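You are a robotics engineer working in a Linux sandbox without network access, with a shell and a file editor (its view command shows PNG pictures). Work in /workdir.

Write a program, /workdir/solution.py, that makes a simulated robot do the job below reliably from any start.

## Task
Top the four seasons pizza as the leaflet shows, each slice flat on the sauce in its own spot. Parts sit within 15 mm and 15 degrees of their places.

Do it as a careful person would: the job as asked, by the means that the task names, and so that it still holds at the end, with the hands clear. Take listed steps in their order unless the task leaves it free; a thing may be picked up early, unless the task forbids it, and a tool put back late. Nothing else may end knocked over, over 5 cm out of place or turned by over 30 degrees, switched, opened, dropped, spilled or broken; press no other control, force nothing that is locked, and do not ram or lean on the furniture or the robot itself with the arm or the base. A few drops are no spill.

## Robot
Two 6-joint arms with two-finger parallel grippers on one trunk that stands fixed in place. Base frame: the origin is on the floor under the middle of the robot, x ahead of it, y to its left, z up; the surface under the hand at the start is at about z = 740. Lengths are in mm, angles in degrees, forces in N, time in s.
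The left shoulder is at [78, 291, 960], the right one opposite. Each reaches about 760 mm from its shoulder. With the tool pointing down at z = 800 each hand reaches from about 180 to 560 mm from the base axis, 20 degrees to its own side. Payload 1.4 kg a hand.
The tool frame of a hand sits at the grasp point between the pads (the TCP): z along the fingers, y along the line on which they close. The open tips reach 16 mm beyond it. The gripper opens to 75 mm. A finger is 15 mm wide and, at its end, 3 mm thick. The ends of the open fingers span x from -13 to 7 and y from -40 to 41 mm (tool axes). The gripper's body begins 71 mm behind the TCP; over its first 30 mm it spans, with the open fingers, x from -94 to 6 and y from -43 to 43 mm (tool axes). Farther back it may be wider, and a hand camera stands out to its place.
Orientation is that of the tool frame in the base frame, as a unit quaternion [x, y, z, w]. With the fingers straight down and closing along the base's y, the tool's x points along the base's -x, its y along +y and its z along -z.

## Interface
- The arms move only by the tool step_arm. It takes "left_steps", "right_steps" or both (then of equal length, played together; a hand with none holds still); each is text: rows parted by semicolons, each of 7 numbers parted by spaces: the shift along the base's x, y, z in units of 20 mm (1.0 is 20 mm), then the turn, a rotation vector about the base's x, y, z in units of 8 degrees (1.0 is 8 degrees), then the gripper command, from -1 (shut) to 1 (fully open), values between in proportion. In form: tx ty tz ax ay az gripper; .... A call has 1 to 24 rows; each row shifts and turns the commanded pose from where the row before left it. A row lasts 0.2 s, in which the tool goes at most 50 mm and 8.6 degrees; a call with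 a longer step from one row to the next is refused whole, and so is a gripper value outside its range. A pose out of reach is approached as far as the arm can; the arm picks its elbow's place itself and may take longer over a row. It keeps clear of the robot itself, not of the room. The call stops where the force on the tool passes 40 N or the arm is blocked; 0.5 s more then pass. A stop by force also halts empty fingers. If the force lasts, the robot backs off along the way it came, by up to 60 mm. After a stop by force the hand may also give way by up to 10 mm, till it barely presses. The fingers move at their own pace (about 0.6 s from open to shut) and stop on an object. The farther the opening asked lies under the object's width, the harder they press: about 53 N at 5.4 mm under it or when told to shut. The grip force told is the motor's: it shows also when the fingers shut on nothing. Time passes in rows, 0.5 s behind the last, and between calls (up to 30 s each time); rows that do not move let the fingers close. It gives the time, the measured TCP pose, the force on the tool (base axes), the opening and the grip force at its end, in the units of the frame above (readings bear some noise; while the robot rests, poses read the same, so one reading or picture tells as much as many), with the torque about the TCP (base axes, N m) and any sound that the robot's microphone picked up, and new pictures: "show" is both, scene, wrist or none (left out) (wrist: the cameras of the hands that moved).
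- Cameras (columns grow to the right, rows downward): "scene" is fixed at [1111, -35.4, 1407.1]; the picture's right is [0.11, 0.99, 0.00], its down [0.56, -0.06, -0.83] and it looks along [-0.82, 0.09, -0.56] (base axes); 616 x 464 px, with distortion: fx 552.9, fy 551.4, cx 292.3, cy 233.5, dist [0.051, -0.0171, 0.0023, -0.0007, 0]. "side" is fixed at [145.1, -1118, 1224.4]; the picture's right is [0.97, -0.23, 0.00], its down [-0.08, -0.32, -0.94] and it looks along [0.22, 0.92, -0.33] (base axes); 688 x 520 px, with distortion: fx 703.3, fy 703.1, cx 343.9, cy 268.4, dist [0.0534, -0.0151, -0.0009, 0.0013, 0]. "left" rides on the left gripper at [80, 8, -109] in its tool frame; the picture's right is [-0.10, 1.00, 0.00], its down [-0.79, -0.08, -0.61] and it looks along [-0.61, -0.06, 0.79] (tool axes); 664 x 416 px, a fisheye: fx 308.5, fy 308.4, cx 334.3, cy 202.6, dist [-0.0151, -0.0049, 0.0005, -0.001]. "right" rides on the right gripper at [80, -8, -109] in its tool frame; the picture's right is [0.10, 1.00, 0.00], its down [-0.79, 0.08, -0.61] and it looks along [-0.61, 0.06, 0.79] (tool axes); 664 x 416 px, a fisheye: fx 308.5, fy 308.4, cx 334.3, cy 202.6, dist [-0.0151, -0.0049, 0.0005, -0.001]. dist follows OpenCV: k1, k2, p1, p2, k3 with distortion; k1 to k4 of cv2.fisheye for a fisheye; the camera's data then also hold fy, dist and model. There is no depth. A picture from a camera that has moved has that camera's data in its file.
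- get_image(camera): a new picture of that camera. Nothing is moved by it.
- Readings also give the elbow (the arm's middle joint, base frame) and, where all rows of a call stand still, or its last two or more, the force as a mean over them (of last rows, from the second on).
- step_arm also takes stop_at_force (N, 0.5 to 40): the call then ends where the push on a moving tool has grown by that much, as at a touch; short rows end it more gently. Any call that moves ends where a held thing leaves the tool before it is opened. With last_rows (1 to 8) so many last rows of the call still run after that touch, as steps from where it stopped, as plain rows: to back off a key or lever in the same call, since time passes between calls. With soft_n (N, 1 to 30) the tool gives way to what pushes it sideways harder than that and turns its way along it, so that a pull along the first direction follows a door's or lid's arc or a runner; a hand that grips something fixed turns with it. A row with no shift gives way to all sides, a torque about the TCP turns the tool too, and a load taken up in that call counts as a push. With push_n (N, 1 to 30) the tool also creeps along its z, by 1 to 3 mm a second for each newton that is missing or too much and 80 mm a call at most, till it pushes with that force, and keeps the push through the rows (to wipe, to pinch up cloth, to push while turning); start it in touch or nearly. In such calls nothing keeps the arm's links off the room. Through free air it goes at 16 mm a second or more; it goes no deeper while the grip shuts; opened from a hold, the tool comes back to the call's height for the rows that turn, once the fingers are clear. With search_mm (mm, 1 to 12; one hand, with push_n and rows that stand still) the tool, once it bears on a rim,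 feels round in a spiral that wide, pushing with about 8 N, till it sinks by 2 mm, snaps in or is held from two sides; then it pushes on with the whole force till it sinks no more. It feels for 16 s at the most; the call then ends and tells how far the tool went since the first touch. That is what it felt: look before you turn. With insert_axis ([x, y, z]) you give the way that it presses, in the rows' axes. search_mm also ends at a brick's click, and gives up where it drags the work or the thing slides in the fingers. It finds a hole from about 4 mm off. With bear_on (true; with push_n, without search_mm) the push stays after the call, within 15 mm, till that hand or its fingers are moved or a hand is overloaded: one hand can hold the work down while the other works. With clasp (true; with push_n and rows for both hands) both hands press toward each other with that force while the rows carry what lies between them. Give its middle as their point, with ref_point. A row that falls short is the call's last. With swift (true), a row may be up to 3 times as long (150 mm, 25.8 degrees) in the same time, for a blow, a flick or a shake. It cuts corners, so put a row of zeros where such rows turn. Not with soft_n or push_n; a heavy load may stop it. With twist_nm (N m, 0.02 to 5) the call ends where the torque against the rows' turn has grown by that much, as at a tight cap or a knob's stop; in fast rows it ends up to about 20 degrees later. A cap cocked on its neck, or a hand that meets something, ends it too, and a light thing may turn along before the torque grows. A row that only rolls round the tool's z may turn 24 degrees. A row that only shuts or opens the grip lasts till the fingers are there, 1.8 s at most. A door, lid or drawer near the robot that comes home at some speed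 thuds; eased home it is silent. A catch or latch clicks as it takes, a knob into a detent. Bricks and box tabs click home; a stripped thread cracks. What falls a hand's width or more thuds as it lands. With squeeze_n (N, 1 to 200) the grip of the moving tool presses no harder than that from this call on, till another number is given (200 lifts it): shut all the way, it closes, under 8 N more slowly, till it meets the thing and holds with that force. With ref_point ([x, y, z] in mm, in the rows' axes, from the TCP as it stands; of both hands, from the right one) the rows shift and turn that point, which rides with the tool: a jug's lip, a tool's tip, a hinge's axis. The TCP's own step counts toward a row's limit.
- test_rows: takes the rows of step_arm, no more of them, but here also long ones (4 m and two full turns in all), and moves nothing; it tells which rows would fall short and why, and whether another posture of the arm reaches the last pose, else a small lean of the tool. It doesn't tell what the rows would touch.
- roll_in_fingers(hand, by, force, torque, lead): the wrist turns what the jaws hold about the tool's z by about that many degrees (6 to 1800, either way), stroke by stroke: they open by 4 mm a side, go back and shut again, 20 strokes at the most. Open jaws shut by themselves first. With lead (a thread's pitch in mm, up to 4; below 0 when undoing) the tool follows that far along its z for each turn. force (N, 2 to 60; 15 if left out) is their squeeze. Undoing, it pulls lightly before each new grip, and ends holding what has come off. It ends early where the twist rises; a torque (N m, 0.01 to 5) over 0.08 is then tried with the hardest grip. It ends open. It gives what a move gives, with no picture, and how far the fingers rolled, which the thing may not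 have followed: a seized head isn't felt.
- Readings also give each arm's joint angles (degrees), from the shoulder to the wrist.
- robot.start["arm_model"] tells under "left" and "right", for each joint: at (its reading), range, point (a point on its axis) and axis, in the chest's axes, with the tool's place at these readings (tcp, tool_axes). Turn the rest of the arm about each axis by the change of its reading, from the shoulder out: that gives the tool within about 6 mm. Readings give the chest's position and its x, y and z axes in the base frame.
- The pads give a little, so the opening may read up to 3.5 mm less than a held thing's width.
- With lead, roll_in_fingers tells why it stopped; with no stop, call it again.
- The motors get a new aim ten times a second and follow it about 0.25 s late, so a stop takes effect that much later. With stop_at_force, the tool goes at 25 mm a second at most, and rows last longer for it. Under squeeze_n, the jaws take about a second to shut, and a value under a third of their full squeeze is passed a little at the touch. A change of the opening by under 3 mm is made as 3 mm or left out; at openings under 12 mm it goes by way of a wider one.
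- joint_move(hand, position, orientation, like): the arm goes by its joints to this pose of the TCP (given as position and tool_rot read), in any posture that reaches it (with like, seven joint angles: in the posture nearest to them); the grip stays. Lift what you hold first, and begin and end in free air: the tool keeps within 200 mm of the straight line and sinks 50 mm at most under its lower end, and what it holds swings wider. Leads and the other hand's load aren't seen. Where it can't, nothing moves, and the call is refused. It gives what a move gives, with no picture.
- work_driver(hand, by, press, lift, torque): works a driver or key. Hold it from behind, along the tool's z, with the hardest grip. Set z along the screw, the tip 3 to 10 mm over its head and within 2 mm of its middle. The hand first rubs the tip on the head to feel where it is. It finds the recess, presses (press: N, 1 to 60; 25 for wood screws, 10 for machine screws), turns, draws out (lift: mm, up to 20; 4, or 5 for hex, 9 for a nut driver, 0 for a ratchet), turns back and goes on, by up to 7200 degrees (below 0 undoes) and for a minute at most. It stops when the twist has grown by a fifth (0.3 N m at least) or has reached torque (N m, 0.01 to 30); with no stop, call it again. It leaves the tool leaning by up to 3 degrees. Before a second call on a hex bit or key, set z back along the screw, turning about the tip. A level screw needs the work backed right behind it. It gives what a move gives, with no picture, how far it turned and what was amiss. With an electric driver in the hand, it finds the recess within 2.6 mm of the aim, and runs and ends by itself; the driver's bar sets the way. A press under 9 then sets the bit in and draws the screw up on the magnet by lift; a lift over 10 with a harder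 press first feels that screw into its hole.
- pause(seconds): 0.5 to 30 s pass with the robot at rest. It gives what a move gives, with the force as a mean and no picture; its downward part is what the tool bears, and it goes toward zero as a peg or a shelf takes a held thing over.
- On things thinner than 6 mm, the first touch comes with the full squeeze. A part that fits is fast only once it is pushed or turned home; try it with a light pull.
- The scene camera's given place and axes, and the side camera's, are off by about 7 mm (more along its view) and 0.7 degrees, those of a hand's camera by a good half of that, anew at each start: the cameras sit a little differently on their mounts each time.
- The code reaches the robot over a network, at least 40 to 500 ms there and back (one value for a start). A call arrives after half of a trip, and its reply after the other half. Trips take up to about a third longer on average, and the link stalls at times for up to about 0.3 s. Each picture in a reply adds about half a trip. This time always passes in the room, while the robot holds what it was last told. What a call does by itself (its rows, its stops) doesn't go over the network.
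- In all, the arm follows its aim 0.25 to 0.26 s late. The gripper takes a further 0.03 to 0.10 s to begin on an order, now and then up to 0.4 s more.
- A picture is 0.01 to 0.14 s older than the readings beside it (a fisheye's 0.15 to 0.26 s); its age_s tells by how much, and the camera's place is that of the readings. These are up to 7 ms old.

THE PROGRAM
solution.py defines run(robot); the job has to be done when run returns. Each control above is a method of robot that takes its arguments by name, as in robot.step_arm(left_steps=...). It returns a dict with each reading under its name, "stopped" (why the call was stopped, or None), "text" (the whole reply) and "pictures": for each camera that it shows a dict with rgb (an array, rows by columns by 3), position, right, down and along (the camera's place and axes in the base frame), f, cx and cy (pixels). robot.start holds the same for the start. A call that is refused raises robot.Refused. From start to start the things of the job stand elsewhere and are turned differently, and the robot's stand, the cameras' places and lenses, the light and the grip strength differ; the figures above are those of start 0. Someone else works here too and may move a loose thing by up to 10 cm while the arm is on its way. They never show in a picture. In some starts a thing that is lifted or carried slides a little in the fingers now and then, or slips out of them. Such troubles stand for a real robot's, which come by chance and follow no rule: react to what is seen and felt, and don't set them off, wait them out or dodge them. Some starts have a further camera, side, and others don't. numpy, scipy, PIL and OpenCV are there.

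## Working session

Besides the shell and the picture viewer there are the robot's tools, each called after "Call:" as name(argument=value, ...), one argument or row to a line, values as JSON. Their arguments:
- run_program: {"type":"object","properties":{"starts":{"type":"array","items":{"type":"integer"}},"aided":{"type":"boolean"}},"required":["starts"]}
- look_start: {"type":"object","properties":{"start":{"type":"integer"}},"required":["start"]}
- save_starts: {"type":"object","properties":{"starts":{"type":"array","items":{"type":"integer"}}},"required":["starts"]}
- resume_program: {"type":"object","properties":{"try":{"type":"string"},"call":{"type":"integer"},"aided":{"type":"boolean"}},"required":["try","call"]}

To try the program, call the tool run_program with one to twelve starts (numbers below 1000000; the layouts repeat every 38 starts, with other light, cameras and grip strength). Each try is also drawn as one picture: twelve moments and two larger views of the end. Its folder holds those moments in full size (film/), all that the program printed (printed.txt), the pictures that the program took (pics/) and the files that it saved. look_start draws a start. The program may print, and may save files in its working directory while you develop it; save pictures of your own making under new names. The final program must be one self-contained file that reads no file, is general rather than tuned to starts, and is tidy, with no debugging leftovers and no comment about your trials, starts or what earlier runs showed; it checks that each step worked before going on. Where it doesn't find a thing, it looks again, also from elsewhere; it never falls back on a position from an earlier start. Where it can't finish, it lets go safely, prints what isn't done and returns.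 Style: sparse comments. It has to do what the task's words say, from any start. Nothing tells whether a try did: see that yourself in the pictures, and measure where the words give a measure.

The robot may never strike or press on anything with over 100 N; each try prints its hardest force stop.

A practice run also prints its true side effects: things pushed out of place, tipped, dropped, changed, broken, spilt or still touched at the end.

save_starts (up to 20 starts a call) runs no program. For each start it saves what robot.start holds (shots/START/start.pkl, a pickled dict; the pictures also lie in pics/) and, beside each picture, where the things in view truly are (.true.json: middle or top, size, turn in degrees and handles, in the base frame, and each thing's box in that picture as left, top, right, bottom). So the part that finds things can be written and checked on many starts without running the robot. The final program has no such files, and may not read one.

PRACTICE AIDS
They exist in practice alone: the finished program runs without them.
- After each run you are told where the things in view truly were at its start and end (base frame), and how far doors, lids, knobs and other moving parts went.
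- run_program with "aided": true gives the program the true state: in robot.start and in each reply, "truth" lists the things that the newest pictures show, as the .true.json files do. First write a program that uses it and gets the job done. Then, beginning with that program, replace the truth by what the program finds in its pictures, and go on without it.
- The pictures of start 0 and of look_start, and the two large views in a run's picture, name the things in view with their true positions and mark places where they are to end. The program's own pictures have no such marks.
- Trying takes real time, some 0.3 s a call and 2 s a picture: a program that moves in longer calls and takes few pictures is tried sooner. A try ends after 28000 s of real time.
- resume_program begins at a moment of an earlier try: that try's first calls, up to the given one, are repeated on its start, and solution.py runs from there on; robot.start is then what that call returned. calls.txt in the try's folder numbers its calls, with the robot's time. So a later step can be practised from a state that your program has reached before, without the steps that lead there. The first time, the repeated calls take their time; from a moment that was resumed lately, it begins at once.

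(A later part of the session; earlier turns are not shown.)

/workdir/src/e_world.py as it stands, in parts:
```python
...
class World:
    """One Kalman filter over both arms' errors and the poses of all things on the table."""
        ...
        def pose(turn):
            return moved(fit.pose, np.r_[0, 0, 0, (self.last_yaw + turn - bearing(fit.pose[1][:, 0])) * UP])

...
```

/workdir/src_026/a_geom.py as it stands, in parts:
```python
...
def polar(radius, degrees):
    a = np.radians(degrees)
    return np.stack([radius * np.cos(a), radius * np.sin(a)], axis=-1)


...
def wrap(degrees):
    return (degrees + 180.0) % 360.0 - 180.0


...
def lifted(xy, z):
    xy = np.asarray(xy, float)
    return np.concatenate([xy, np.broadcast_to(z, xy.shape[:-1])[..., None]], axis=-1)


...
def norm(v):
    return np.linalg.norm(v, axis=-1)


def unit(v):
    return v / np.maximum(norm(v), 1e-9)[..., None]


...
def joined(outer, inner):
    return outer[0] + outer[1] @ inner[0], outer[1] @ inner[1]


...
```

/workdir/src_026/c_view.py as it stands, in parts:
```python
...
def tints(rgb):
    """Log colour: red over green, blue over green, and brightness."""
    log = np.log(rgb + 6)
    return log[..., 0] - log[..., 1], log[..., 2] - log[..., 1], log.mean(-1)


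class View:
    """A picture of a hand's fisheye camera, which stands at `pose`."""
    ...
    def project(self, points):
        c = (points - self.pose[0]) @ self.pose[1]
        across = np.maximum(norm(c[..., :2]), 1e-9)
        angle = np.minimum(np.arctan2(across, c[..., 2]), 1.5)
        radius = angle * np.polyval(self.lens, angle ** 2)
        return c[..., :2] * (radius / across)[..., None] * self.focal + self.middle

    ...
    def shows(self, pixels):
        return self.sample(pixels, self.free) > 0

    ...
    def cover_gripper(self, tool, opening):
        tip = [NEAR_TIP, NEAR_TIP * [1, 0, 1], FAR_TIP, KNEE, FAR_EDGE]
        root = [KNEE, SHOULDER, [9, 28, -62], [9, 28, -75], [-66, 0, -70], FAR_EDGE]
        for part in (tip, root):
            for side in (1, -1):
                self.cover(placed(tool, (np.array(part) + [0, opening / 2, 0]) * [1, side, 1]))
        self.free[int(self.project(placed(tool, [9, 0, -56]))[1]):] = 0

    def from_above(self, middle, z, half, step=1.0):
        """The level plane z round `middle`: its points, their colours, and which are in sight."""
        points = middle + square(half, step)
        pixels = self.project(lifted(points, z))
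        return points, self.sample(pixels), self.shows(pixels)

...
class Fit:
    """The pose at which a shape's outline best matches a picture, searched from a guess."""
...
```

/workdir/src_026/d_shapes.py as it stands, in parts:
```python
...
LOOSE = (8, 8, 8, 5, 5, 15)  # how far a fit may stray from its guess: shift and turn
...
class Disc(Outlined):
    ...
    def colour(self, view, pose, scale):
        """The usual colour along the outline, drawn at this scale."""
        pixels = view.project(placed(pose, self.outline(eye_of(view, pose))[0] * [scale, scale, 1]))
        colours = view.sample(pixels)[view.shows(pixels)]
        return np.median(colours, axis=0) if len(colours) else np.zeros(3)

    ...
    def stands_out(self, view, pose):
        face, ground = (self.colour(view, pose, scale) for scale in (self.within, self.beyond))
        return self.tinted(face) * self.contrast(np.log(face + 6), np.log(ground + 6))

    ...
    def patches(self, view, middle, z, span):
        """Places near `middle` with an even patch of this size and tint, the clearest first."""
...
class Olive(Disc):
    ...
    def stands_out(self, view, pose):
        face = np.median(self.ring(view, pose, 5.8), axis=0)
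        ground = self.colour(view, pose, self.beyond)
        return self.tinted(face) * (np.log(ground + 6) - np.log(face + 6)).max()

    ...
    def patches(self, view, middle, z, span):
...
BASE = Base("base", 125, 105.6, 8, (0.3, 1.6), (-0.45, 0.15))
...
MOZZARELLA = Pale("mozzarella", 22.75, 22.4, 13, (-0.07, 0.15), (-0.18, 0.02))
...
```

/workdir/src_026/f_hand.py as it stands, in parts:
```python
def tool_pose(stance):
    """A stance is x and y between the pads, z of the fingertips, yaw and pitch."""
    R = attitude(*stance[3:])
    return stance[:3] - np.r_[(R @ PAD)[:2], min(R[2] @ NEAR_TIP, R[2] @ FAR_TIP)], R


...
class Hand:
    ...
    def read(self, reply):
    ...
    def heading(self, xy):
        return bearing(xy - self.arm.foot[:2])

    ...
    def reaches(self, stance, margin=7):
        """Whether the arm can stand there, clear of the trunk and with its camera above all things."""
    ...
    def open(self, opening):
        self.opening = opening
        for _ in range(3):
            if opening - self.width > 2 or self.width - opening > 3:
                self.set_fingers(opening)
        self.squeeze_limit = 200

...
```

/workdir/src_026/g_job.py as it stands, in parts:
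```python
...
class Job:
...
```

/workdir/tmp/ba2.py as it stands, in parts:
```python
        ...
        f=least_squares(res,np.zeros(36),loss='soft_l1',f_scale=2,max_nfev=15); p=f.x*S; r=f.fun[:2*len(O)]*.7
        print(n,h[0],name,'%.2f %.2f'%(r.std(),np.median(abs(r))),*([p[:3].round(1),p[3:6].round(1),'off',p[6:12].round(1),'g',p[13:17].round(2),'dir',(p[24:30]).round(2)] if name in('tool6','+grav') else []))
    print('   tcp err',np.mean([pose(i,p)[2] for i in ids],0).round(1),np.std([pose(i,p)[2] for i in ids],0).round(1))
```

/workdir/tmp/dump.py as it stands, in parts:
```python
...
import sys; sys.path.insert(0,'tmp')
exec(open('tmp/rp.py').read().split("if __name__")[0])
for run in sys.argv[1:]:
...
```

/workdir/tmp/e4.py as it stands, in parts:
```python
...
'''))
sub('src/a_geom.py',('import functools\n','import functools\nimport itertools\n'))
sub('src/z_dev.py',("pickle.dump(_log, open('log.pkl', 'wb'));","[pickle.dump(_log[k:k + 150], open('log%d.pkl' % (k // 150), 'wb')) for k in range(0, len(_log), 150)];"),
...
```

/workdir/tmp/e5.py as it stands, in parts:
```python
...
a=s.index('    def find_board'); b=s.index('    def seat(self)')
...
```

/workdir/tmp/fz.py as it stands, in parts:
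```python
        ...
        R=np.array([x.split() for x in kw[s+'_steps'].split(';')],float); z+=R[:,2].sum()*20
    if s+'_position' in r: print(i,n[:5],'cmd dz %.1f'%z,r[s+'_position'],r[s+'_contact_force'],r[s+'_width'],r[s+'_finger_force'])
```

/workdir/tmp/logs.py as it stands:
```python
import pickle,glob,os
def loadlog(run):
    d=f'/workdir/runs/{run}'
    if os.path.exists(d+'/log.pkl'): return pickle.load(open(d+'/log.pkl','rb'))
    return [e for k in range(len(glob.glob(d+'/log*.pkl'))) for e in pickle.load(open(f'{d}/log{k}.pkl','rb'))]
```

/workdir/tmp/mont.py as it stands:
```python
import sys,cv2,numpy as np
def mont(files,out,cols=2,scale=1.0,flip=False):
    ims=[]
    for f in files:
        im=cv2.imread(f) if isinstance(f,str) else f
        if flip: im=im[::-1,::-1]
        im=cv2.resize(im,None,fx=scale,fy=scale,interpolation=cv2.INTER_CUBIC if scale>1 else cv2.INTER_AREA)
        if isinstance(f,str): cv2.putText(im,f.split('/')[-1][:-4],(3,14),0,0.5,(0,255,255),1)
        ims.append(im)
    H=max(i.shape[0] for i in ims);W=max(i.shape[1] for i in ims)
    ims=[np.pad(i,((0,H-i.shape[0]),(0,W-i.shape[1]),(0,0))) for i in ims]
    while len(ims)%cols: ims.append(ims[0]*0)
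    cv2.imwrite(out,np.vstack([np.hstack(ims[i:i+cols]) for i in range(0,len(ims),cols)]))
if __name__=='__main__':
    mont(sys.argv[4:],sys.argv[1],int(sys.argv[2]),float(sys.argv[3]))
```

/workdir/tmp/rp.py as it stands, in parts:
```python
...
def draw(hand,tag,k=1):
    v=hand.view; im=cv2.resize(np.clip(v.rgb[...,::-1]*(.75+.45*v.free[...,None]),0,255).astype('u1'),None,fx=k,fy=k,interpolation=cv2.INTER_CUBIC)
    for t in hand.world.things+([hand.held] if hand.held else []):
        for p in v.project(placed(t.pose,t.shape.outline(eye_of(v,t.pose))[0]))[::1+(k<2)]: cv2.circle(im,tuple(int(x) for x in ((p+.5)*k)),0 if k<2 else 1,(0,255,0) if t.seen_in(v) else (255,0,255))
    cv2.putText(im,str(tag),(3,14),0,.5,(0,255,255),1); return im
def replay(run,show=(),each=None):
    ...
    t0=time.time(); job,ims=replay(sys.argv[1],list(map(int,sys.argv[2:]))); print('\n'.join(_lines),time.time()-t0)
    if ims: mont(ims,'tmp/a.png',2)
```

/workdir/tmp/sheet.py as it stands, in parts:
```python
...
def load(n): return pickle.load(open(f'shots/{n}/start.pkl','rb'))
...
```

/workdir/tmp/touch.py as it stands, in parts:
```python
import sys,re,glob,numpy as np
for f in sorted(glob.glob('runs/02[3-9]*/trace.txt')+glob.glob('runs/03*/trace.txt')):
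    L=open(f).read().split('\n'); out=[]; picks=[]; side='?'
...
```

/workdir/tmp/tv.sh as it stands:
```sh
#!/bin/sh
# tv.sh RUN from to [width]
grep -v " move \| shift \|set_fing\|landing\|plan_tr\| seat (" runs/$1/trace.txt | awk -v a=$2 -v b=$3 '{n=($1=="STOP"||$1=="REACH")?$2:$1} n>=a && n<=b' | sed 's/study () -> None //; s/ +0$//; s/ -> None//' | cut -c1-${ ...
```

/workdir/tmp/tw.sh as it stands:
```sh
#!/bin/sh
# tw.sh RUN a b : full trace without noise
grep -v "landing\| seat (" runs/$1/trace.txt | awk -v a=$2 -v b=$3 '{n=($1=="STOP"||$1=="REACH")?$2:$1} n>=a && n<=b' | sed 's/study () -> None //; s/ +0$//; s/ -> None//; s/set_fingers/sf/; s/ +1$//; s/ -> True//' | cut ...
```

```bash
cd /workdir; cat tmp/dump.py | head -30; python3 - <<'EOF'
import sys; sys.argv=['x']
exec(open('tmp/rp.py').read().split("if __name__")[0])
def each(i,h,r):
    if h.side!='right' or i>130: return
    v=h.view; p=np.array([667,-176,757.]); px=v.project(p+MOZZARELLA.points); s=v.shows(px).mean()
    if s<.3: return
    g=(p,np.eye(3)); f=Fit(v,MOZZARELLA,g,LOOSE); face,gr=(MOZZARELLA.colour(v,f.pose,k) for k in (.85,1.5))
    ah=v.pose[0][:2]+160*unit(v.pose[1][:2,2]); P=MOZZARELLA.patches(v,ah,757,380)
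    print(i,'sight %.2f r %.0f sup %.2f'%(s,norm(p-v.pose[0]),f.support),f.pose[0].round(),face.round(),gr.round(),np.round(tints(face),2),'out %.2f'%MOZZARELLA.stands_out(v,f.pose),'patch',[k for k,q in enumerate(P) if norm(q-p[:2])<15],len(P))
job,ims=replay('027_start58',[45,48,106,109],each)
mont(ims,'tmp/a.png',2)
EOF
```

```text
"""dump.py RUN... : views with guesses for true things -> tmp/views_RUN.pkl"""
import sys; sys.path.insert(0,'tmp')
exec(open('tmp/rp.py').read().split("if __name__")[0])
for run in sys.argv[1:]:
    out=[]
    def each(i,h,r):
        T=r.get('truth') or []; d=[]
        for t in h.world.things:
            if t.seen_in(h.view) and t.shape not in (BASE,BOARD):
                c=[x for x in T if t.shape.name in x['name']]
                if c:
                    x=min(c,key=lambda x:norm(t.xy-x['centre'][:2])); d.append((norm(t.pose[0]-h.view.pose[0]),t.pose[0]-np.r_[x['centre'][:2],x['foot_top_z'][1]]))
        if not d: return
        d=np.median([b for a,b in sorted(d,key=lambda a:a[0])[:5]],axis=0)
        out.append(dict(i=i,side=h.side,pose=h.view.pose,gains=h.gains,tool=h.pose(),width=h.width,off=d,held=h.held and (h.held.shape.name,joined(h.pose(),h.hold)),truth=T))
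    replay(run,(),each); pickle.dump(out,open(f'tmp/views_{run}.pkl','wb')); print(run,len(out))
14 sight 1.00 r 412 sup 1.00 [ 669. -179.  757.] [141. 140. 135.] [82. 89. 91.] [ 0.01 -0.03  4.97] out 0.47 patch [] 2
45 sight 0.35 r 421 sup 1.00 [ 668. -176.  758.] [169. 164. 154.] [ 85.  98. 110.] [ 0.03 -0.06  5.13] out 0.57 patch [] 4
48 sight 1.00 r 353 sup 1.00 [ 670. -175.  756.] [176. 171. 161.] [ 80.  92. 104.] [ 0.03 -0.06  5.17] out 0.67 patch [] 5
68 sight 1.00 r 450 sup 1.00 [ 666. -178.  758.] [160. 157. 149.] [76. 81. 87.] [ 0.02 -0.05  5.08] out 0.66 patch [] 9
71 sight 0.33 r 374 sup 1.06 [ 667. -176.  757.] [154. 149. 140.] [ 78.  90. 100.] [ 0.03 -0.06  5.03] out 0.57 patch [] 4
91 sight 1.00 r 549 sup 1.00 [ 665. -178.  758.] [154. 153. 147.] [77. 82. 89.] [ 0.01 -0.03  5.06] out 0.62 patch [] 3
94 sight 1.00 r 479 sup 1.00 [ 667. -176.  757.] [164. 162. 154.] [68. 80. 91.] [ 0.02 -0.04  5.11] out 0.75 patch [] 6
97 sight 1.00 r 417 sup 1.00 [ 667. -177.  757.] [161. 157. 149.] [66. 73. 84.] [ 0.02 -0.05  5.08] out 0.78 patch [] 2
103 sight 0.38 r 430 sup 1.00 [ 667. -176.  757.] [165. 161. 153.] [ 82.  94. 105.] [ 0.02 -0.05  5.11] out 0.59 patch [] 4
109 sight 0.52 r 490 sup 1.00 [ 667. -176.  757.] [163. 161. 155.] [ 87.  99. 111.] [ 0.01 -0.03  5.11] out 0.53 patch [] 1
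112 sight 0.83 r 407 sup 1.00 [ 665. -177.  758.] [168. 163. 155.] [74. 79. 84.] [ 0.03 -0.05  5.12] out 0.73 patch [] 1
115 sight 1.00 r 330 sup 1.00 [ 665. -176.  759.] [185. 180. 170.] [ 86.  96. 107.] [ 0.03 -0.05  5.22] out 0.66 patch [] 4
118 sight 1.00 r 494 sup 1.00 [ 664. -175.  758.] [159. 158. 153.] [85. 90. 93.] [ 0.   -0.03  5.09] out 0.56 patch [] 4
121 sight 1.00 r 418 sup 1.00 [ 670. -176.  756.] [170. 166. 158.] [ 85.  96. 107.] [ 0.02 -0.05  5.14] out 0.59 patch [] 2
124 sight 1.00 r 348 sup 1.00 [ 667. -176.  757.] [165. 161. 153.] [ 82.  94. 105.] [ 0.02 -0.05  5.11] out 0.59 patch [] 2
```

View /workdir/tmp/a.png

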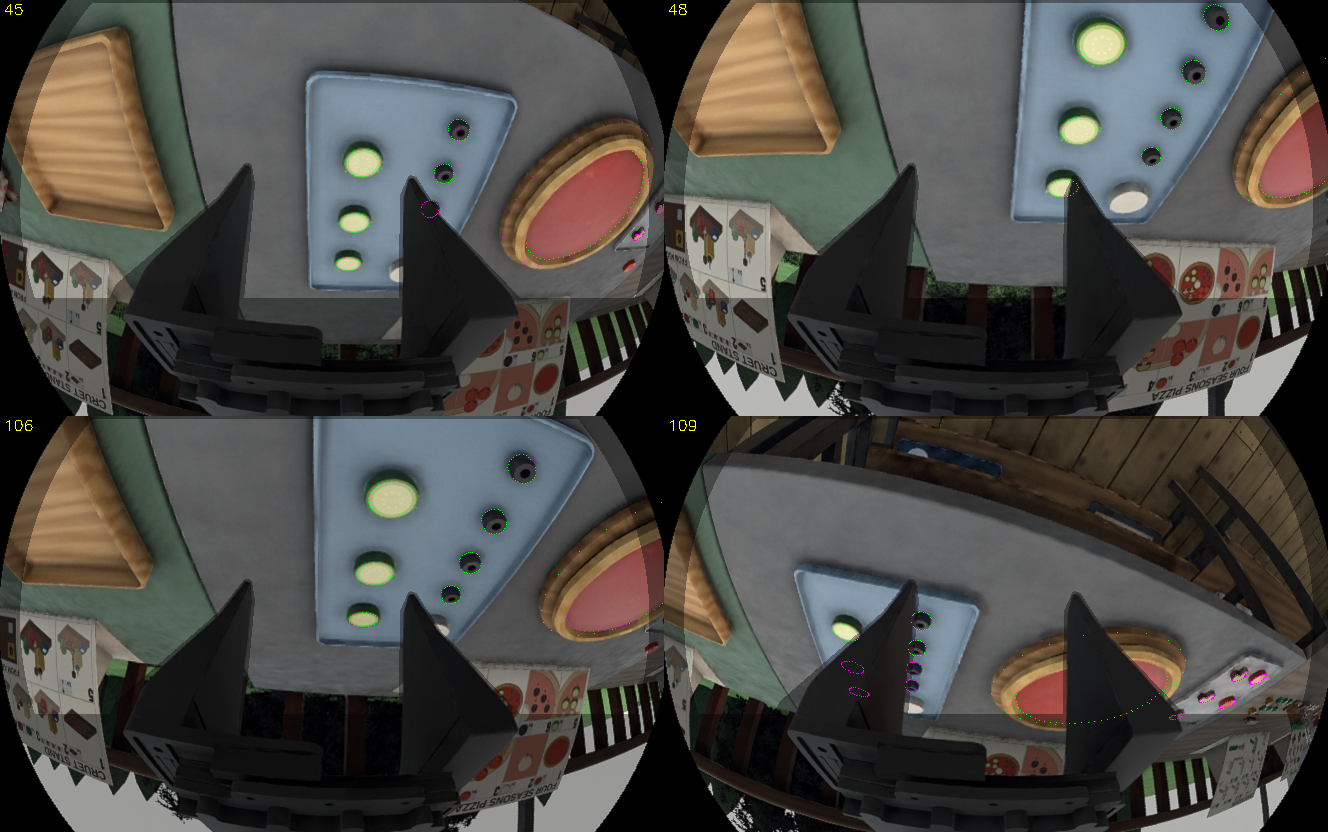

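```bash
cd /workdir; cat > tmp/cov.py <<'EOF'
import sys,pickle,glob,json; sys.argv=['x']
exec(open('tmp/rp.py').read().split("if __name__")[0])
st=pickle.load(open('shots/0/start.pkl','rb'))
class Rb: start=st
job=Job(Rb); h=job.hands[0]; pic=st['pictures']['left']
P=np.array([(x,y) for x in range(190,761,15) for y in range(-40,601,15) if norm(np.array([x,y])-h.arm.foot[:2])<690],float)
ring=lifted(polar(20,np.arange(0,360,30)),0)
def cover(x,y,z,pitch,near=1.6,far=340):
    s=np.array([x,y,z,h.heading(np.array([x,y]))/2,pitch],float)
    if not h.reaches(s): return None
    tool=tool_pose(s); v=View(pic,joined(tool,h.nominal)); v.cover_gripper(tool,75)
    Q=lifted(P,756); sight=v.shows(v.project(Q[:,None]+ring)).mean(1); d=Q-v.pose[0]
    return (sight>.9)&(norm(d[:,:2])<near*-d[:,2])&(norm(d)<far)
def show(c):
    for x in range(760,189,-30): print('%3d '%x+''.join(str(min(9,int(c[(P==(x,y)).all(1)][0]))) if (P==(x,y)).all(1).any() else ' ' for y in range(590,-41,-15)))
if __name__=='__main__':
    rounds = [[(420, 300, 860, 8), (520, 330, 850, 20), (280, 260, 870, 0)],
                  [(300, 450, 850, 0), (450, 450, 840, 14), (450, 130, 850, 14), (280, 80, 850, 0)],
                  [(x, y, 830, 14 + (x > 400) * 10) for y in (440, 300, 160, 20) for x in (310, 400, 490)]]
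    show(sum(c.astype(int) for r in rounds for s in r for c in [cover(*s,far=450)] if c is not None))
    names=set()
    for f in glob.glob('shots/*/pics/*.true.json')[:200]:
        d=json.load(open(f)); d=d if isinstance(d,list) else next(v for v in d.values() if isinstance(v,list))
        names|={t['name'] for t in d}
    print(names)
EOF
python3 tmp/cov.py
```

```text
760                                            
730          0000000000000000000000            
700    0000000000000000000000000000000000      
670 00000000000000111222210000000000000000000  
640 0000001112110011222222211111101111111000000
610 0001222333332111234444553112224432111121110
580 0021234433443333567766655334334444322211111
550 1233345566554444688999876545667776644222222
520 4433336677765566799999998776788887653333433
490 4334468988877445799999999988999998645455443
460 4445777999887767899999999999999999645577766
430 4545677788874457799999999999998778886667887
400 3345567777775545899999999887988777766777776
370 3322346777665657777788997898887766667777765
340 4434434444444445555666666787677778755555666
310 2334444444444444455666666555544455566554444
280 2223334444444444444444444454444444445444444
250 2222232222222222222222222222233444333334444
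220 2211100000000000000000111111111112333333334
190 1000000000000000000000000000011111111322222
{'mushroom slice', 'round pizza board', 'olive ring', 'thumb nut', 'courgette slice', 'bread tray', 'tomato slice', 'steel topping tray', 'pizza base', 'blue topping tray', 'mozzarella slice'}
```

```bash
cd /workdir; cat > tmp/top.py <<'EOF'
import sys; A=sys.argv[1:]; sys.argv=['x']
exec(open('tmp/rp.py').read().split("if __name__")[0])
ims=[]
for run in A:
    acc=[]
    class Done(Exception): pass
    def each(i,h,r):
        if i>130: raise Done
        if h.reading[0][2]>820:
            pts,col,seen=h.view.from_above(np.array([500.,0]),741,640,2.5); acc.append((col,seen/(norm(pts-h.view.pose[0][:2])+50)**4))
    try: replay(run,(),each)
    except Done: pass
    w=np.array([a[1] for a in acc]); k=w.argmax(0); im=np.take_along_axis(np.array([a[0] for a in acc]),k[None,...,None],0)[0]*(w.max(0)>0)[...,None]
    im=np.ascontiguousarray(np.clip(im[::-1,::-1,::-1],0,255).astype('u1'))
    for x in range(200,901,100):
        r=int(256-(x-500)/2.5); cv2.line(im,(0,r),(512,r),(0,255,255),1); cv2.putText(im,str(x),(2,r-2),0,.4,(0,255,255))
    for y in range(-600,601,200):
        c=int(256-y/2.5); cv2.line(im,(c,0),(c,512),(0,255,255),1)
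    ims.append(im[60:400])
mont(ims,'tmp/a.png',2)
EOF
python3 tmp/top.py 027_start65 027_start58 027_start63 026_start16
```

```text
(no output)
```

View /workdir/tmp/a.png

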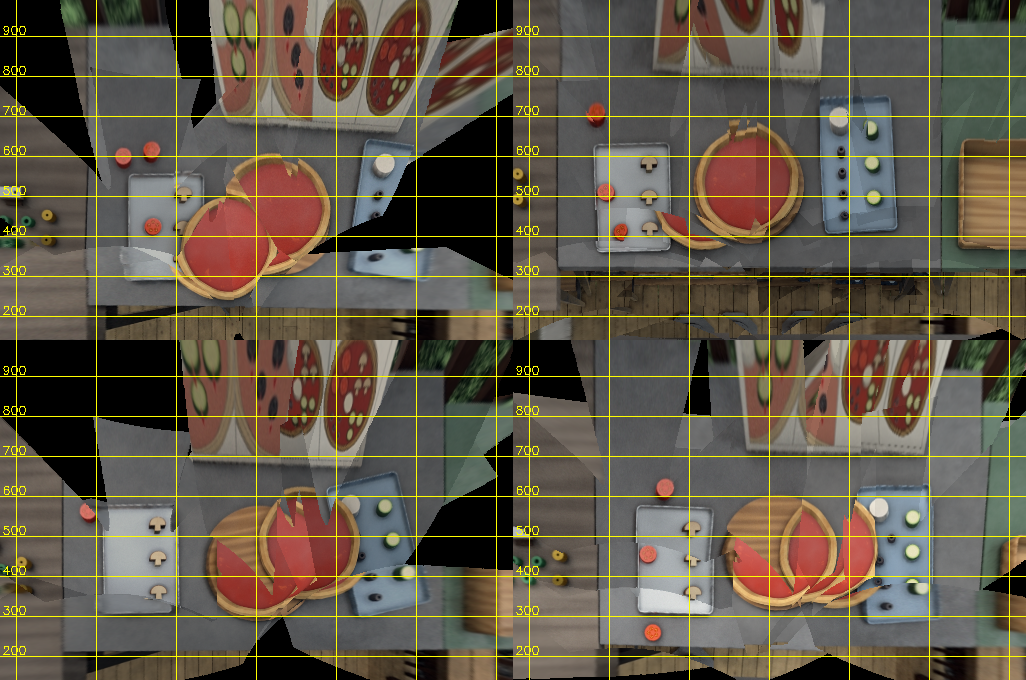

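```bash
cd /workdir; cat > tmp/cov2.py <<'EOF'
exec(open('tmp/cov.py').read().split("if __name__")[0].replace("exec(open('tmp/rp.py').read().split(\"","exec(open('tmp/rp.py').read().split(\"if __name__\")[0])#") if 0 else open('tmp/cov.py').read().rsplit("if __name__",1)[0])
C={}
for s in itertools.product(range(280,601,40),range(20,521,60),(840,870,900),(0,14,26)):
    c=cover(*s,near=1.8)
    if c is not None: C[s]=c
print(len(C))
w=np.where((P[:,0]>300)&(P[:,1]>150)&(P[:,1]<470),1,.3); n=np.zeros(len(P))
for k in range(14):
    s=max(C,key=lambda s:(C[s]*w*.12**n).sum()); n+=C.pop(s); print(s,'%.2f %.2f'%((n>0).mean(),(n>1).mean()))
    if k in (2,13): show(n)
EOF
python3 tmp/cov2.py
```

```text
555
(400, 380, 840, 0) 0.23 0.00
(600, 320, 840, 26) 0.45 0.01
(480, 260, 840, 14) 0.57 0.12
760                                            
730          1100001111111100011000            
700    0001111111111111111111111111000000      
670 00001111111111111111111111111111100000000  
640 0011111111111111111122222222111111000000000
610 0111111111122211111122222221111111100000000
580 0000011122333333221122222211111122200000000
550 0000000111222222211111111222112111111000000
520 0000011111122222211111111221111111111100000
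490 0111011111122222211111122222111111111110000
460 1111111011112222211112222222221111111111000
430 1111111110111111111111111222222111111111000
400 1111111111111111111111111111112211100000000
370 1111111111111111111111111111111100000000000
340 1111111111111111111111111111111000000000000
310 0111000000000000000000000001000000000000000
280 0000000000000000000000000000000000000000000
250 0000000000000000000000000000000000000000000
220 0000000000000000000000000000000000000000000
190 0000000000000000000000000000000000000000000
(280, 320, 840, 0) 0.74 0.18
(600, 140, 840, 26) 0.81 0.27
(360, 200, 840, 0) 0.88 0.37
(560, 380, 840, 14) 0.91 0.46
(280, 380, 840, 0) 0.93 0.59
(440, 140, 840, 14) 0.94 0.67
(280, 140, 870, 0) 0.96 0.71
(600, 380, 840, 26) 0.97 0.75
(480, 380, 840, 0) 0.97 0.81
(600, 200, 870, 26) 0.97 0.86
(280, 200, 840, 0) 0.97 0.89
760                                            
730          1222223342333432123222            
700    1112222233344554444444443333222222      
670 11223322222344555544445555544333322222211  
640 2233333222455556664456666666544333222222211
610 2333333333366655565566666665566544322222221
580 2332233344566666553455555544365555533222222
550 2223221222334444533333555554334322343222222
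520 2222233322234455544344444665553332211111111
490 1222122222233455543333345655444322221121111
460 2222222122335567755445544666654322222222111
430 2222222222444446655554443666667544322233111
400 2222212112333445544444335554435543333322211
370 1211222222244444655554444544555522233222221
340 2223332223344445655566444566665333221133222
310 1233222212233334444444455556554333432223322
280 1222222222233344444444444444445544433333332
250 1222222222223333333333333444444433443333332
220 1112222222222221111222222233333333332222222
190 1111110000000000000000000000112222222222222
```

```bash
cd /workdir; cat tmp/rel.py; python3 tmp/rel.py 027_start68 405 435 | cut -c1-220 | uniq -f1; sh tmp/tw.sh 027_start68 417 435 200
```

```text
"""rel.py RUN a b: true toppings in the leaflet frame, printed when changed"""
import sys; sys.path.insert(0,'tmp')
from logs import loadlog
exec(''.join(open(f'src/{f}.py').read() for f in('a_geom','b_arm','c_view','d_shapes')))
L=loadlog(sys.argv[1]); last=None
for i in range(int(sys.argv[2]),min(int(sys.argv[3]),len(L))):
    T=L[i][2].get('truth') or []; b=[t for t in T if t['name']=='pizza base']
    if not b: continue
    b=b[0]; out=[]
    for shape,places in LEAFLET:
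        c=[t for t in T if shape.name in t['name']]
        for p in places:
            if not c: continue
            R=[turned(np.subtract(t['centre'][:2],b['centre'][:2]),-b['yaw']-90)-polar(*p) for t in c]; k=np.argmin(norm(np.array(R))); t=c[k]
            out.append('%s%.0f,%.0f'%(shape.name[:2],*R[k])+('z%d'%(t['foot_top_z'][0]-760) if abs(t['foot_top_z'][0]-760)>1 else '')+('t%d'%t['tilt'] if t['tilt']>2 else '') if norm(R[k])<40 else '-')
    bo=[t['centre'][:2] for t in T if 'board' in t['name']]
    s='%s y%d t%d '%(np.int32(b['centre']).tolist(),b['yaw'],b['tilt'])+' '.join(out)
    if s!=last: print(i,s,bo)
    last=s
405 [500, -16, 761] y-93 t0 mo-4,-0 to-3,-1 to-2,2 to0,-2 mu-0,4 mu-1,-0 mu3,-0 co-2,1 co-2,-0 co-1,-0 ol-1,-1 ol-2,-1 ol-1,-0 ol18,27 []
406 [500, -16, 761] y-93 t0 mo-4,-0 to-3,-1 to-2,2 to0,-2 mu-0,4 mu-1,-0 mu3,-0 co-2,1 co-2,-0 co-1,-0 ol-1,-1 ol-2,-1 ol-1,-0 ol-1,-5z13 [[595.0, -68.0]]
410 [500, -16, 761] y-93 t0 mo-4,-0 to-3,-1 to-2,2 to0,-2 mu-0,4 mu-1,-0 mu3,-0 co-2,1 co-2,-0 co-1,-0 ol-1,-1 ol-2,-1 ol-1,-0 ol-3,-3z13 [[595.0, -68.0]]
412 [500, -16, 761] y-93 t0 mo-4,-0 to-3,-1 to-2,2 to0,-2 mu-0,4 mu-1,-0 mu3,-0 co-2,1 co-2,-0 co-1,-0 ol-1,-1 ol-2,-1 ol-1,-0 ol-2,-2z14 [[595.0, -68.0]]
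413 [500, -16, 761] y-93 t0 mo-4,-0 to-3,-1 to-2,2 to0,-2 mu-0,4 mu-1,-0 mu3,-0 co-2,1 co-2,-0 co-1,-0 ol-1,-1 ol-2,-1 ol-1,-0 ol-1,-1z15 [[595.0, -68.0]]
414 [500, -16, 761] y-93 t0 mo-4,-0 to-3,-1 to-2,2 to0,-2 mu-0,4 mu-1,-0 mu3,-0 co-2,1 co-2,-0 co-1,-0 ol-1,-1 ol-2,-1 ol-1,-0 ol-1,-1 [[595.0, -68.0]]
415 [500, -16, 761] y-93 t0 mo-4,-0 to-3,-1 to-2,2 to0,-2 mu-0,4 mu-1,-0 mu3,-0 co-2,1 co-2,-0 co-1,-0 ol-1,-1 ol-2,-1 ol-1,-0 ol-2,-1 [[595.0, -68.0]]
424 [550, -44, 761] y-95 t0 mo-5,1 to-6,1 to-6,3 to-3,1 mu-2,5 mu-2,1 mu0,1 co-2,1 co-2,0 co-1,1 ol-2,-1 ol-4,-1 ol-2,-1 ol-1,-1 [[595.0, -68.0]]
425 [586, -63, 761] y-95 t0 mo-6,1 to-8,2 to-8,4 to-5,3 mu-4,6 mu-4,1 mu-2,2 co-3,3 co-4,2 co-1,3 ol-3,-0 ol-5,0 ol-3,0 ol-1,-0 [[595.0, -68.0]]
426 [593, -66, 761] y-95 t0 mo-6,1 to-8,2 to-8,4 to-5,3 mu-3,6 mu-4,1 mu-1,2 co-2,2 co-3,2 co-1,2 ol-3,-0 ol-5,0 ol-2,-1 ol-1,-0 [[595.0, -68.0]]
427 [594, -66, 761] y-95 t0 mo-6,1 to-9,2 to-9,4 to-6,3 mu-4,6 mu-5,1 mu-2,2 co-3,2 co-4,2 co-2,2 ol-4,-0 ol-6,0 ol-3,-1 ol-2,-0 [[595.0, -68.0]]
419 591s R boa(-1,2,-0) bas(-3,2,0,0) moz(-1,1,1) tom(-2,2,1) tom(-2,2,1) mus(-2,1,1,0) mus(-1,1,1,1) mus(-2,2,1,0) cou(-1,2,1) cou(-1,1,1) cou(-1,1,0) oli(-2,2,0) oli(-1,2,0) oli(-1,2,0) oli(-1,1,0)
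419 593s move ([451.4,-44.4,865.0,33.1,10.0]) [1.7,1.5,4.6]
422 594s R boa(-2,2,-0) bas(-2,2,0,0) moz(-1,1,1) tom(-2,2,1) tom(-2,1,1) tom(-2,2,1) mus(-2,1,1,0) mus(-1,1,1,1) cou(-1,2,1) cou(-1,1,1) cou(-1,1,0) oli(-2,2,0) oli(-1,2,0) oli(-1,1,0)
422 598s move ([374.4,52.2,792.0,-28.4,26.0]) [-1.4,0.8,-1.0]
423 599s move ([374.4,52.2,759.0,-28.4,26.0]) [1.5,-0.2,0.1]
423 599s shift ([374.4,52.2,759.0,-28.4,26.0] 2) -> 1.5 
424 608s move ([481.5,-5.7,759.0,-28.4,26.0]) [8.9,-1.6,3.6] +2
427 610s move ([481.5,-5.7,759.0,-28.4,26.0]) [2.0,0.1,0.2]
428 612s move ([472.7,-0.9,759.0,-28.4,26.0]) [0.4,-0.0,-0.6]
429 613s move ([472.7,-0.9,792.0,-28.4,26.0]) [0.3,0.4,0.2]
422 613s push ([593.2,-66.1])  +8
430 613s forget_base () 
430 616s move ([510.8,-102.2,850.0,23.7,20.0]) [0.8,0.7,3.6]
433 617s R boa(-2,2,-0) bas(-3,2,0,1) moz(-1,2,1) tom(-1,2,1) tom(-1,2,1) tom(-0,2,1) mus(-1,2,1,0) mus(-0,1,0,-0) mus(-0,2,0,1) cou(-1,2,1) cou(-1,1,1) cou(-1,2,1) oli(-0,2,0) oli(-1,2,0) oli(-1,1,0)
430 617s find_base ([593.2,-66.1])  +3
422 617s seat_base ()  +11
433 621s move ([300,-420,900,0,0]) [-3.0,0.9,-2.5]
```

```bash
cd /workdir; sh tmp/tw.sh 027_start57 12 175 150 | grep -B1 -A2 " shut " | grep -v "^--\| sf " | cut -c1-150; grep -h " stroke " runs/027_start57/trace.txt | sed 's/.*-> //' | tr '\n' ' '
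```

```text
17 38s shut () -> 16.1 
   STOP 18 stopped in row 12 (right hand): the held thing left the tool; the commanded pose is now the measured one
18 41s move ([580.5,-54.9,756.5,365.8,36.0] [532.0,-77.6,756.5,351.7,36.0] [479.3,-88.3,756.5,337.5,36.0]) -> False [0.0,0.0,0.0]
33 67s shut () -> 16.8 
   STOP 34 stopped in row 8 (right hand): the held thing left the tool; the commanded pose is now the measured one
34 70s move ([594.6,-73.4,757.3,383.3,36.0] [542.7,-97.8,757.3,366.7,36.0] [486.0,-106.8,757.3,350.0,36.0]) -> False [0.0,0.0,0.0]
46 91s shut () -> 16.1 
   STOP 47 stopped in row 6 (right hand): the held thing left the tool; the commanded pose is now the measured one
47 94s move ([468.2,-53.5,757.2,318.3,14.0] [453.6,-61.0,757.2,316.7,14.0] [438.9,-68.0,757.2,315.0,14.0]) -> False [0.0,0.0,0.0]
58 116s shut () -> 15.4 
   STOP 59 stopped in row 13 (right hand): the held thing left the tool; the commanded pose is now the measured one
59 119s move ([575.7,-83.9,757.0,383.3,31.0] [522.7,-104.4,757.0,366.7,31.0] [466.1,-109.2,757.0,350.0,31.0]) -> False [0.0,0.0,0.0]
71 142s shut () -> 15.7 
72 145s move ([470.7,125.2,756.7,390.0,14.0] [501.8,139.0,756.7,380.0,14.0] [534.8,147.1,756.7,370.0,14.0]) [10.3,8.4,-5.3]
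75 148s move ([534.8,147.1,756.7,10.0,14.0]) [-3.1,3.6,-5.4]
88 175s shut () -> 15.0 
   STOP 89 stopped in row 3 (right hand): the held thing left the tool; the commanded pose is now the measured one
89 177s move ([561.6,-91.6,756.8,371.7,20.0] [534.0,-98.6,756.8,363.3,20.0] [505.6,-101.6,756.8,355.0,20.0]) -> False [0.0,0.0,0.0]
102 199s shut () -> 16.4 
103 202s move ([624.6,-66.4,756.8,394.2,36.0] [606.6,-75.0,756.8,388.3,36.0] [587.8,-81.7,756.8,382.5,36.0]) [-10.0,-5.0,-7.3]
105 204s move ([587.8,-81.7,756.8,22.5,36.0]) [-3.4,-1.2,-7.1]
118 225s shut () -> 15.7 
119 226s move ([594.8,-79.1,757.1,387.5,26.0] [587.5,-83.5,757.1,385.0,26.0] [580.0,-87.5,757.1,382.5,26.0]) [-7.2,-5.0,-5.8]
121 228s move ([580.0,-87.5,757.1,22.5,26.0]) [-0.6,-1.0,-4.9]
134 254s shut () -> 15.0 
135 257s move ([552.5,132.3,756.5,350.0,14.0] [551.9,129.0,756.5,350.0,14.0] [551.4,125.7,756.5,350.0,14.0]) [-3.4,-1.7,-6.1]
138 260s move ([551.4,125.7,756.5,-10.0,14.0]) [-3.3,-1.3,-6.2]
150 280s shut () -> 15.7 
151 282s move ([552.4,132.4,756.9,350.0,14.0] [552.3,131.8,756.9,350.0,14.0] [552.2,131.1,756.9,350.0,14.0]) [-2.5,0.8,-6.5]
152 284s move ([552.2,131.1,756.9,-10.0,14.0]) [-2.2,1.3,-6.2]
163 301s shut () -> 15.4 
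164 304s move ([552.5,131.9,756.9,350.0,14.0] [552.4,131.2,756.9,350.0,14.0] [552.2,130.6,756.9,350.0,14.0]) [-2.0,3.0,-6.4]
167 308s move ([552.2,130.6,756.9,-10.0,14.0]) [-0.8,3.4,-6.1]
[563.0,47.8]  +9 [558.5,38.2]  +13 [530.4,17.8]  +10 [521.6,14.7]  +9 [554.8,33.9]  +13 [558.0,28.5]  +11 [543.8,24.6]  +13 [536.0,18.7]  +13 [531.4,12.5]  +14 [532.2,17.8]  +11 [532.3,17.3]  +12 
```

```bash
cd /workdir; cat > tmp/strokes.py <<'EOF'
import sys,re,glob,numpy as np
sys.path.insert(0,'tmp')
from logs import loadlog
exec(open('src/a_geom.py').read())
for f in sorted(glob.glob('runs/02[5-9]*/trace.txt')+glob.glob('runs/03*/trace.txt')):
    run=f.split('/')[1]; T=open(f).read().split('\n'); L=loadlog(run)
    def base(i):
        return next((t for t in L[i][2].get('truth') or [] if t['name']=='pizza base'),None)
    for k,l in enumerate(T):
        if ' shut ' in l:
            n=int(l.split()[0])+int(l.split('+')[-1]); s=next(x for x in T[k:] if ' stroke ' in x); side='left' if '(L' in s else 'right'
            S=np.array(eval(s[s.index('[['):s.index(']]')+2])); b=base(n-1); e=base(n); r=L[n-1][2]
            if not b or not e: continue
            d=S[-1,:2]-S[0,:2]; rad=unit(S[0,:2]-b['centre'][:2]); st=L[n][2].get('stopped')
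            m=[x for x in T[:k] if ' move ' in x][-1]; mi=eval(m[m.rindex('['):m.rindex(']')+1])
            print('%-12s %s p%2d w%.1f F%4.1f dz%.1f pull%4.0f side%4.0f turn%4.0f dF%s'%(run,side[0],S[0,4],r[side+'_width'],r[side+'_finger_force'],mi[2],d@rad,np.cross(rad,d),S[-1,3]-S[0,3],''),'end w%.1f F%.1f'%(L[n][2][side+'_width'],L[n][2][side+'_finger_force']),'moved %3.0f %3.0f'%(norm(np.subtract(e['centre'],b['centre'])),wrap(e['yaw']-b['yaw'])),st[:17] if st else '')
EOF
python3 tmp/strokes.py 2>/dev/null | awk '/stopped/ || NR%3==0' | cut -c5-
```

```text
start15  l p14 w14.8 F 3.5 dz-5.2 pull  24 side -27 turn  -8 dF end w15.6 F7.2 moved  19  -5 
start28  l p20 w15.0 F 5.3 dz-5.2 pull -35 side 163 turn  50 dF end w13.9 F5.8 moved  61  41 
start28  r p14 w16.0 F 3.7 dz-5.0 pull -26 side -98 turn -30 dF end w16.7 F6.2 moved  42 -25 
start28  r p14 w16.0 F 5.1 dz-5.0 pull -21 side 115 turn  35 dF end w16.3 F6.7 moved  44  33 
start5   l p14 w16.3 F 2.8 dz-5.3 pull  54 side  17 turn   5 dF end w1.8 F1.9 moved  31   1 stopped in row 9 
start11  l p14 w16.1 F 3.9 dz-5.1 pull  60 side-131 turn -32 dF end w13.5 F4.2 moved  49 -19 stopped in row 11
start11  l p14 w15.8 F 5.3 dz-6.1 pull  19 side -91 turn -25 dF end w15.6 F4.1 moved  36 -22 
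start16  l p14 w16.0 F 4.6 dz-5.8 pull  89 side  66 turn  15 dF end w12.9 F4.3 moved  63  12 stopped in row 12
start16  r p14 w16.0 F 3.7 dz-5.4 pull -15 side  -7 turn  -2 dF end w16.3 F5.1 moved   4  -1 
start17  l p36 w15.7 F 6.6 dz-4.8 pull  87 side  96 turn  25 dF end w13.9 F5.1 moved  91  27 stopped in row 15
start17  l p14 w15.4 F 4.4 dz-6.1 pull -17 side 117 turn  35 dF end w15.7 F5.7 moved  49  28 
start17  r p14 w15.4 F 5.0 dz-4.7 pull  -5 side  25 turn   8 dF end w15.9 F7.6 moved   4   4 
start28  l p20 w15.3 F 6.1 dz-5.2 pull -31 side 165 turn  50 dF end w14.6 F3.2 moved  64  44 
start44  r p36 w15.8 F 5.8 dz-6.0 pull  28 side -47 turn -12 dF end w15.4 F3.0 moved  27 -12 
start44  l p14 w15.4 F 5.1 dz-3.3 pull -74 side-148 turn -50 dF end w15.1 F3.6 moved  45 -54 
start57  r p36 w16.1 F 6.0 dz-4.8 pull  23 side-156 turn -42 dF end w0.0 F5.3 moved  42 -23 stopped in row 12
start57  r p36 w16.8 F 4.2 dz-4.0 pull -37 side-164 turn -50 dF end w0.3 F0.0 moved  13  -7 stopped in row 8 
start57  r p14 w16.1 F 5.6 dz-4.4 pull  45 side -18 turn  -5 dF end w0.0 F0.0 moved  19  -2 stopped in row 6 
start57  r p31 w15.4 F 6.8 dz-4.9 pull -48 side-159 turn -50 dF end w2.1 F0.1 moved  37 -22 stopped in row 13
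start57  l p14 w15.7 F 5.4 dz-6.2 pull -31 side -96 turn -30 dF end w16.8 F7.0 moved  20 -27 
start57  r p20 w15.0 F 6.6 dz-4.9 pull  -5 side -85 turn -25 dF end w0.0 F40.2 moved  20  -9 stopped in row 3 
start57  r p26 w15.7 F 5.9 dz-3.6 pull   1 side -26 turn  -8 dF end w15.7 F6.0 moved   7  -5 
start57  l p14 w15.4 F 5.4 dz-5.9 pull  -2 side   0 turn   0 dF end w14.7 F2.1 moved   1   0 
start59  r p36 w15.9 F 4.9 dz-6.2 pull -20 side-165 turn -48 dF end w13.1 F5.3 moved  75 -39 stopped in row 16
start59  l p14 w16.1 F 8.1 dz-6.0 pull  14 side -44 turn -12 dF end w15.6 F5.4 moved  15  -8 
start63  l p14 w16.6 F 6.4 dz-5.6 pull  73 side-113 turn -28 dF end w0.2 F0.1 moved  77 -24 stopped in row 15
start65  r p14 w16.0 F 6.2 dz-5.2 pull  29 side 189 turn  50 dF end w16.0 F6.9 moved 109  46 
start65  r p14 w16.0 F 3.1 dz-5.3 pull -23 side 115 turn  35 dF end w15.7 F4.5 moved  36  26 stopped in row 13
start67  r p14 w15.9 F 5.8 dz-5.5 pull   9 side 192 turn  50 dF end w16.0 F5.9 moved 108  45 
start67  r p14 w15.7 F 5.9 dz-5.7 pull  22 side  47 turn  12 dF end w15.5 F6.5 moved  29   7 
start68  l p26 w15.2 F 6.5 dz-6.2 pull  55 side  88 turn  22 dF end w0.0 F0.0 moved  34   9 stopped in row 10
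start68  l p14 w16.4 F 6.0 dz-6.3 pull  46 side   9 turn   2 dF end w13.0 F3.7 moved  25   3 stopped in row 6 
start68  l p26 w16.7 F 4.0 dz-6.3 pull   7 side  35 turn  10 dF end w15.8 F4.3 moved  11   8 
```

```bash
cd /workdir; sh tmp/tv.sh 027_start67 200 268 190; python3 tmp/rel.py 027_start67 190 270 | cut -c1-120
```

```text
204 328s forget_base () 
204 328s L oli(3,7,0) cou(4,8,1) mus-miss
212 341s L 
201 341s place (L spot[73, -37])  +11
215 346s L bas(3,9,0,1) moz(4,9,1) tom(2,9,1) mus(0,7,-0,1)
212 346s search ((L R) f) -> True (oliv[488, -270, 755] oliv[342, -301, 755] oliv[391, -291, 755] oliv[439, -280, 756] cour[553, -339, 756] mush[400, 209, 755])(spot[73, -37]) +3
215 346s forget_base () 
218 351s L bas(2,6,0,1) moz(2,6,1) tom(1,7,1) tom(1,7,1) mus(2,7,0,0) mus(3,6,-0,1)
212 351s find_base () -> True  +6
222 360s R oli(3,7,0) mus(-0,7,-0,0) bas(2,7,0,1) moz(2,7,1) tom(1,7,1) tom(1,7,1) tom(1,7,1) mus(2,7,1,1) mus(2,7,1,1)
225 363s R mus(-0,7,-0,-0) bas(2,7,0,1) moz(2,7,1) tom(1,7,1) tom(1,7,1) tom(1,7,1) mus(2,7,1,1) mus(2,7,1,1)
228 367s R oli(4,7,0) oli(5,8,1) cou(4,8,1) mus(-0,7,-0,-0) bas(2,7,0,1) moz(2,7,1) mus(2,7,1,1) mus(2,7,1,1) cou(6,7,0)
231 371s R mus(-0,7,-0,-0) bas(2,7,0,1) moz(2,7,1) tom(1,7,1) tom(1,7,1) mus(2,8,1,1) mus(2,7,1,1)
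234 374s R oli(4,7,0) oli(5,8,1) bas(2,7,0,1) moz(2,7,1) tom(1,8,1) tom(1,7,1) mus(2,7,1,1)
238 382s L bas(2,7,0,1) moz(2,7,1) tom(1,7,1) tom(1,7,1) tom(1,7,1) mus(2,8,1,1)
241 385s L bas(2,7,0,1) moz(2,7,1) tom(1,7,1) tom(1,7,1) tom(1,7,1) mus(2,8,1,1) mus(2,7,1,1)
244 389s L bas(2,7,0,1) moz(2,7,1) tom(1,8,1) tom(1,8,1) tom(1,8,1) mus(2,8,1,1)
247 392s L bas(2,7,0,1) moz(2,7,1) tom(1,8,1) tom(1,8,1) tom(1,8,1) mus(2,8,1,1) mus(2,7,1,1)
218 392s find_board ()  +29
247 392s seat_base () 
247 392s search ((L R) f) -> True (oliv[489, -270, 755] oliv[343, -301, 755] oliv[392, -291, 755] oliv[440, -280, 756] cour[554, -339, 756] mush[400, 209, 755] cour[476, -355, 755])(spot[73,
250 397s L mus(-0,7,0,0)
252 402s pinch (34.4) -> True w33.1 F1.6 +2
247 404s pick (mush[400, 209, 755] spot[73, -37]) -> L  +8
258 409s L cou(5,8,1) bas(2,7,0,1) moz(2,7,1) tom(1,8,1) tom(2,8,1) mus(2,8,1,0) mus(3,7,1,1) cou(5,8,1) mus-miss
255 421s place (L spot[73, -37])  +14
190 [482, -43, 761] y-93 t0 mo-3,-1 to-1,-2 to-1,-1 to1,-2 mu3,2 mu1,1 mu-39,5 - - - - - - - [[501.0, -49.0]]
201 [482, -43, 761] y-93 t0 mo-3,-1 to-1,-2 to-1,-1 to1,-2 mu3,2 mu1,1 mu3,-0z16 - - - - - - - [[501.0, -49.0]]
204 [482, -43, 761] y-93 t0 mo-3,-1 to-1,-2 to-1,-1 to1,-2 mu3,2 mu1,1 mu-39,5 - - - - - - - []
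255 [482, -43, 761] y-93 t0 mo-3,-1 to-1,-2 to-1,-1 to1,-2 mu3,2 mu1,1 mu4,-0z16 - - - - - - - [[501.0, -49.0]]
258 [482, -43, 761] y-93 t0 mo-3,-1 to-1,-2 to-1,-1 to1,-2 mu3,2 mu1,1 mu4,-1z16 - - - - - - - [[501.0, -49.0]]
259 [482, -43, 761] y-93 t0 mo-3,-1 to-1,-2 to-1,-1 to1,-2 mu3,2 mu1,1 mu6,-2z17 - - - - - - - [[501.0, -49.0]]
260 [482, -43, 761] y-93 t0 mo-3,-1 to-1,-2 to-1,-1 to1,-2 mu3,2 mu1,1 mu2,-1z15 - - - - - - - [[501.0, -49.0]]
261 [482, -43, 761] y-93 t0 mo-3,-1 to-1,-2 to-1,-1 to1,-2 mu3,2 mu1,1 mu5,-2z19 - - - - - - - [[501.0, -49.0]]
262 [482, -43, 761] y-93 t0 mo-3,-1 to-1,-2 to-1,-1 to1,-2 mu3,2 mu1,1 mu4,-1z15 - - - - - - - [[501.0, -49.0]]
263 [482, -43, 761] y-93 t0 mo-3,-1 to-1,-2 to-1,-1 to1,-2 mu3,2 mu1,1 mu4,-0 - - - - - - - [[501.0, -49.0]]
264 [482, -43, 761] y-93 t0 mo-3,-1 to-1,-2 to-1,-1 to1,-2 mu3,2 mu1,1 mu4,-1 - - - - - - - [[501.0, -49.0]]
```

```bash
cd /workdir; sh tmp/tw.sh 027_start67 196 212 150; python3 - <<'EOF'
import sys; sys.argv=['x']
exec(open('tmp/rp.py').read().split("if __name__")[0])
class Done(Exception): pass
ims=[]
def each(i,h,r):
    if i in (192,203,211,257): ims.append(draw(h,i))
    if i>257: raise Done
_s=World.sighting
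def sighting(s,h,t):
    o=_s(s,h,t)
    if t.shape is BASE and len(_log) in (204,258):
        f=Fit(h.view,BASE,t.pose,LOOSE); print(len(_log),o[0],o[1] and o[1].pose[0],t.pose[0],f.sight,f.support,f.pose[0],BASE.stands_out(h.view,t.pose),[np.round(tints(BASE.colour(h.view,t.pose,k)),2) for k in (.97,1.1)],t.misses)
    return o
World.sighting=sighting
try: replay('027_start67',(),each)
except Done: pass
mont(ims,'tmp/a.png',2)
EOF
```

```text
196 316s L mus(-1,6,0,-1)
196 316s plan_transfer (mush[399, 207, 755] spot[73, -37] (L)) -> (L 40 g-50) 
196 318s move ([397.0,210.7,759.4,-50.6,40.0]) [0.4,-0.5,0.0]
196 318s shift ([397.0,210.7,759.4,-50.6,40.0] 2) -> 0.7 
197 319s move ([397.0,210.7,747.3,-50.6,40.0]) [1.1,-0.3,-0.1]
197 319s shift ([397.0,210.7,747.3,-50.6,40.0]) -> 1.1 
198 320s sf (36.2) w36.5 F0.1
199 322s sf (34.4) w33.7 F1.2
198 322s pinch (34.4) w33.7 F1.2 +2
200 323s move ([397.0,210.7,792.0,-50.6,40.0]) [-0.2,-0.2,0.8]
201 327s move ([557.0,-74.1,792.0,-52.2,40.0] [557.0,-74.1,780.1,-52.2,40.0]) [0.6,-1.0,1.6] F1.2
204 328s forget_base () 
204 328s L oli(3,7,0) cou(4,8,1) mus-miss
204 334s move ([557.0,-74.1,792.0,-52.2,40.0] [397.0,210.7,792.0,-50.6,40.0] [397.0,210.7,763.3,-50.6,40.0]) [1.6,0.3,-0.6] F1.0
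205 335s move ([397.0,210.7,748.3,-50.6,40.0]) [1.6,-0.6,-0.6] F1.4
206 336s move ([397.0,210.7,748.3,-50.6,40.0]) [0.8,-0.1,0.8] F0.7
205 336s shift ([397.0,210.7,748.3,-50.6,40.0]) -> 1.1  +2
207 337s sf (40.2) w39.6 F0.1
208 339s move ([397.0,210.7,792.0,-50.6,40.0]) [0.4,-0.3,-0.6]
209 340s move ([397.0,210.7,835.0,-50.6,40.0]) [1.5,0.7,-0.5]
212 341s L 
201 341s place (L spot[73, -37])  +11
212 344s move ([420.0,300.0,860.0,-0.0,8.0]) [0.9,-0.5,-0.8]
212 346s search ((L R) f) (oliv[488, -270, 755] oliv[342, -301, 755] oliv[391, -291, 755] oliv[439, -280, 756] cour[553, -339, 756] mush[400, 209, 755
212 351s find_base ()  +6
204 0.31666666666666665 [485.29 -33.59 760.41] [483.9  -34.11 761.2 ] 0.30833333333333335 0.7910131320437869 [485.29 -33.59 760.41] 0.46050733 [array([ 0.44, -0.07,  4.71], dtype=float32), array([ 0.32, -0.46,  4.5 ], dtype=float32)] 0
258 0.325 [485.36 -33.05 760.78] [483.84 -34.06 761.19] 0.31666666666666665 0.784234589024594 [485.36 -33.05 760.78] 0.50715727 [array([ 0.42, -0.06,  4.78], dtype=float32), array([ 0.32, -0.45,  4.54], dtype=float32)] 0
```

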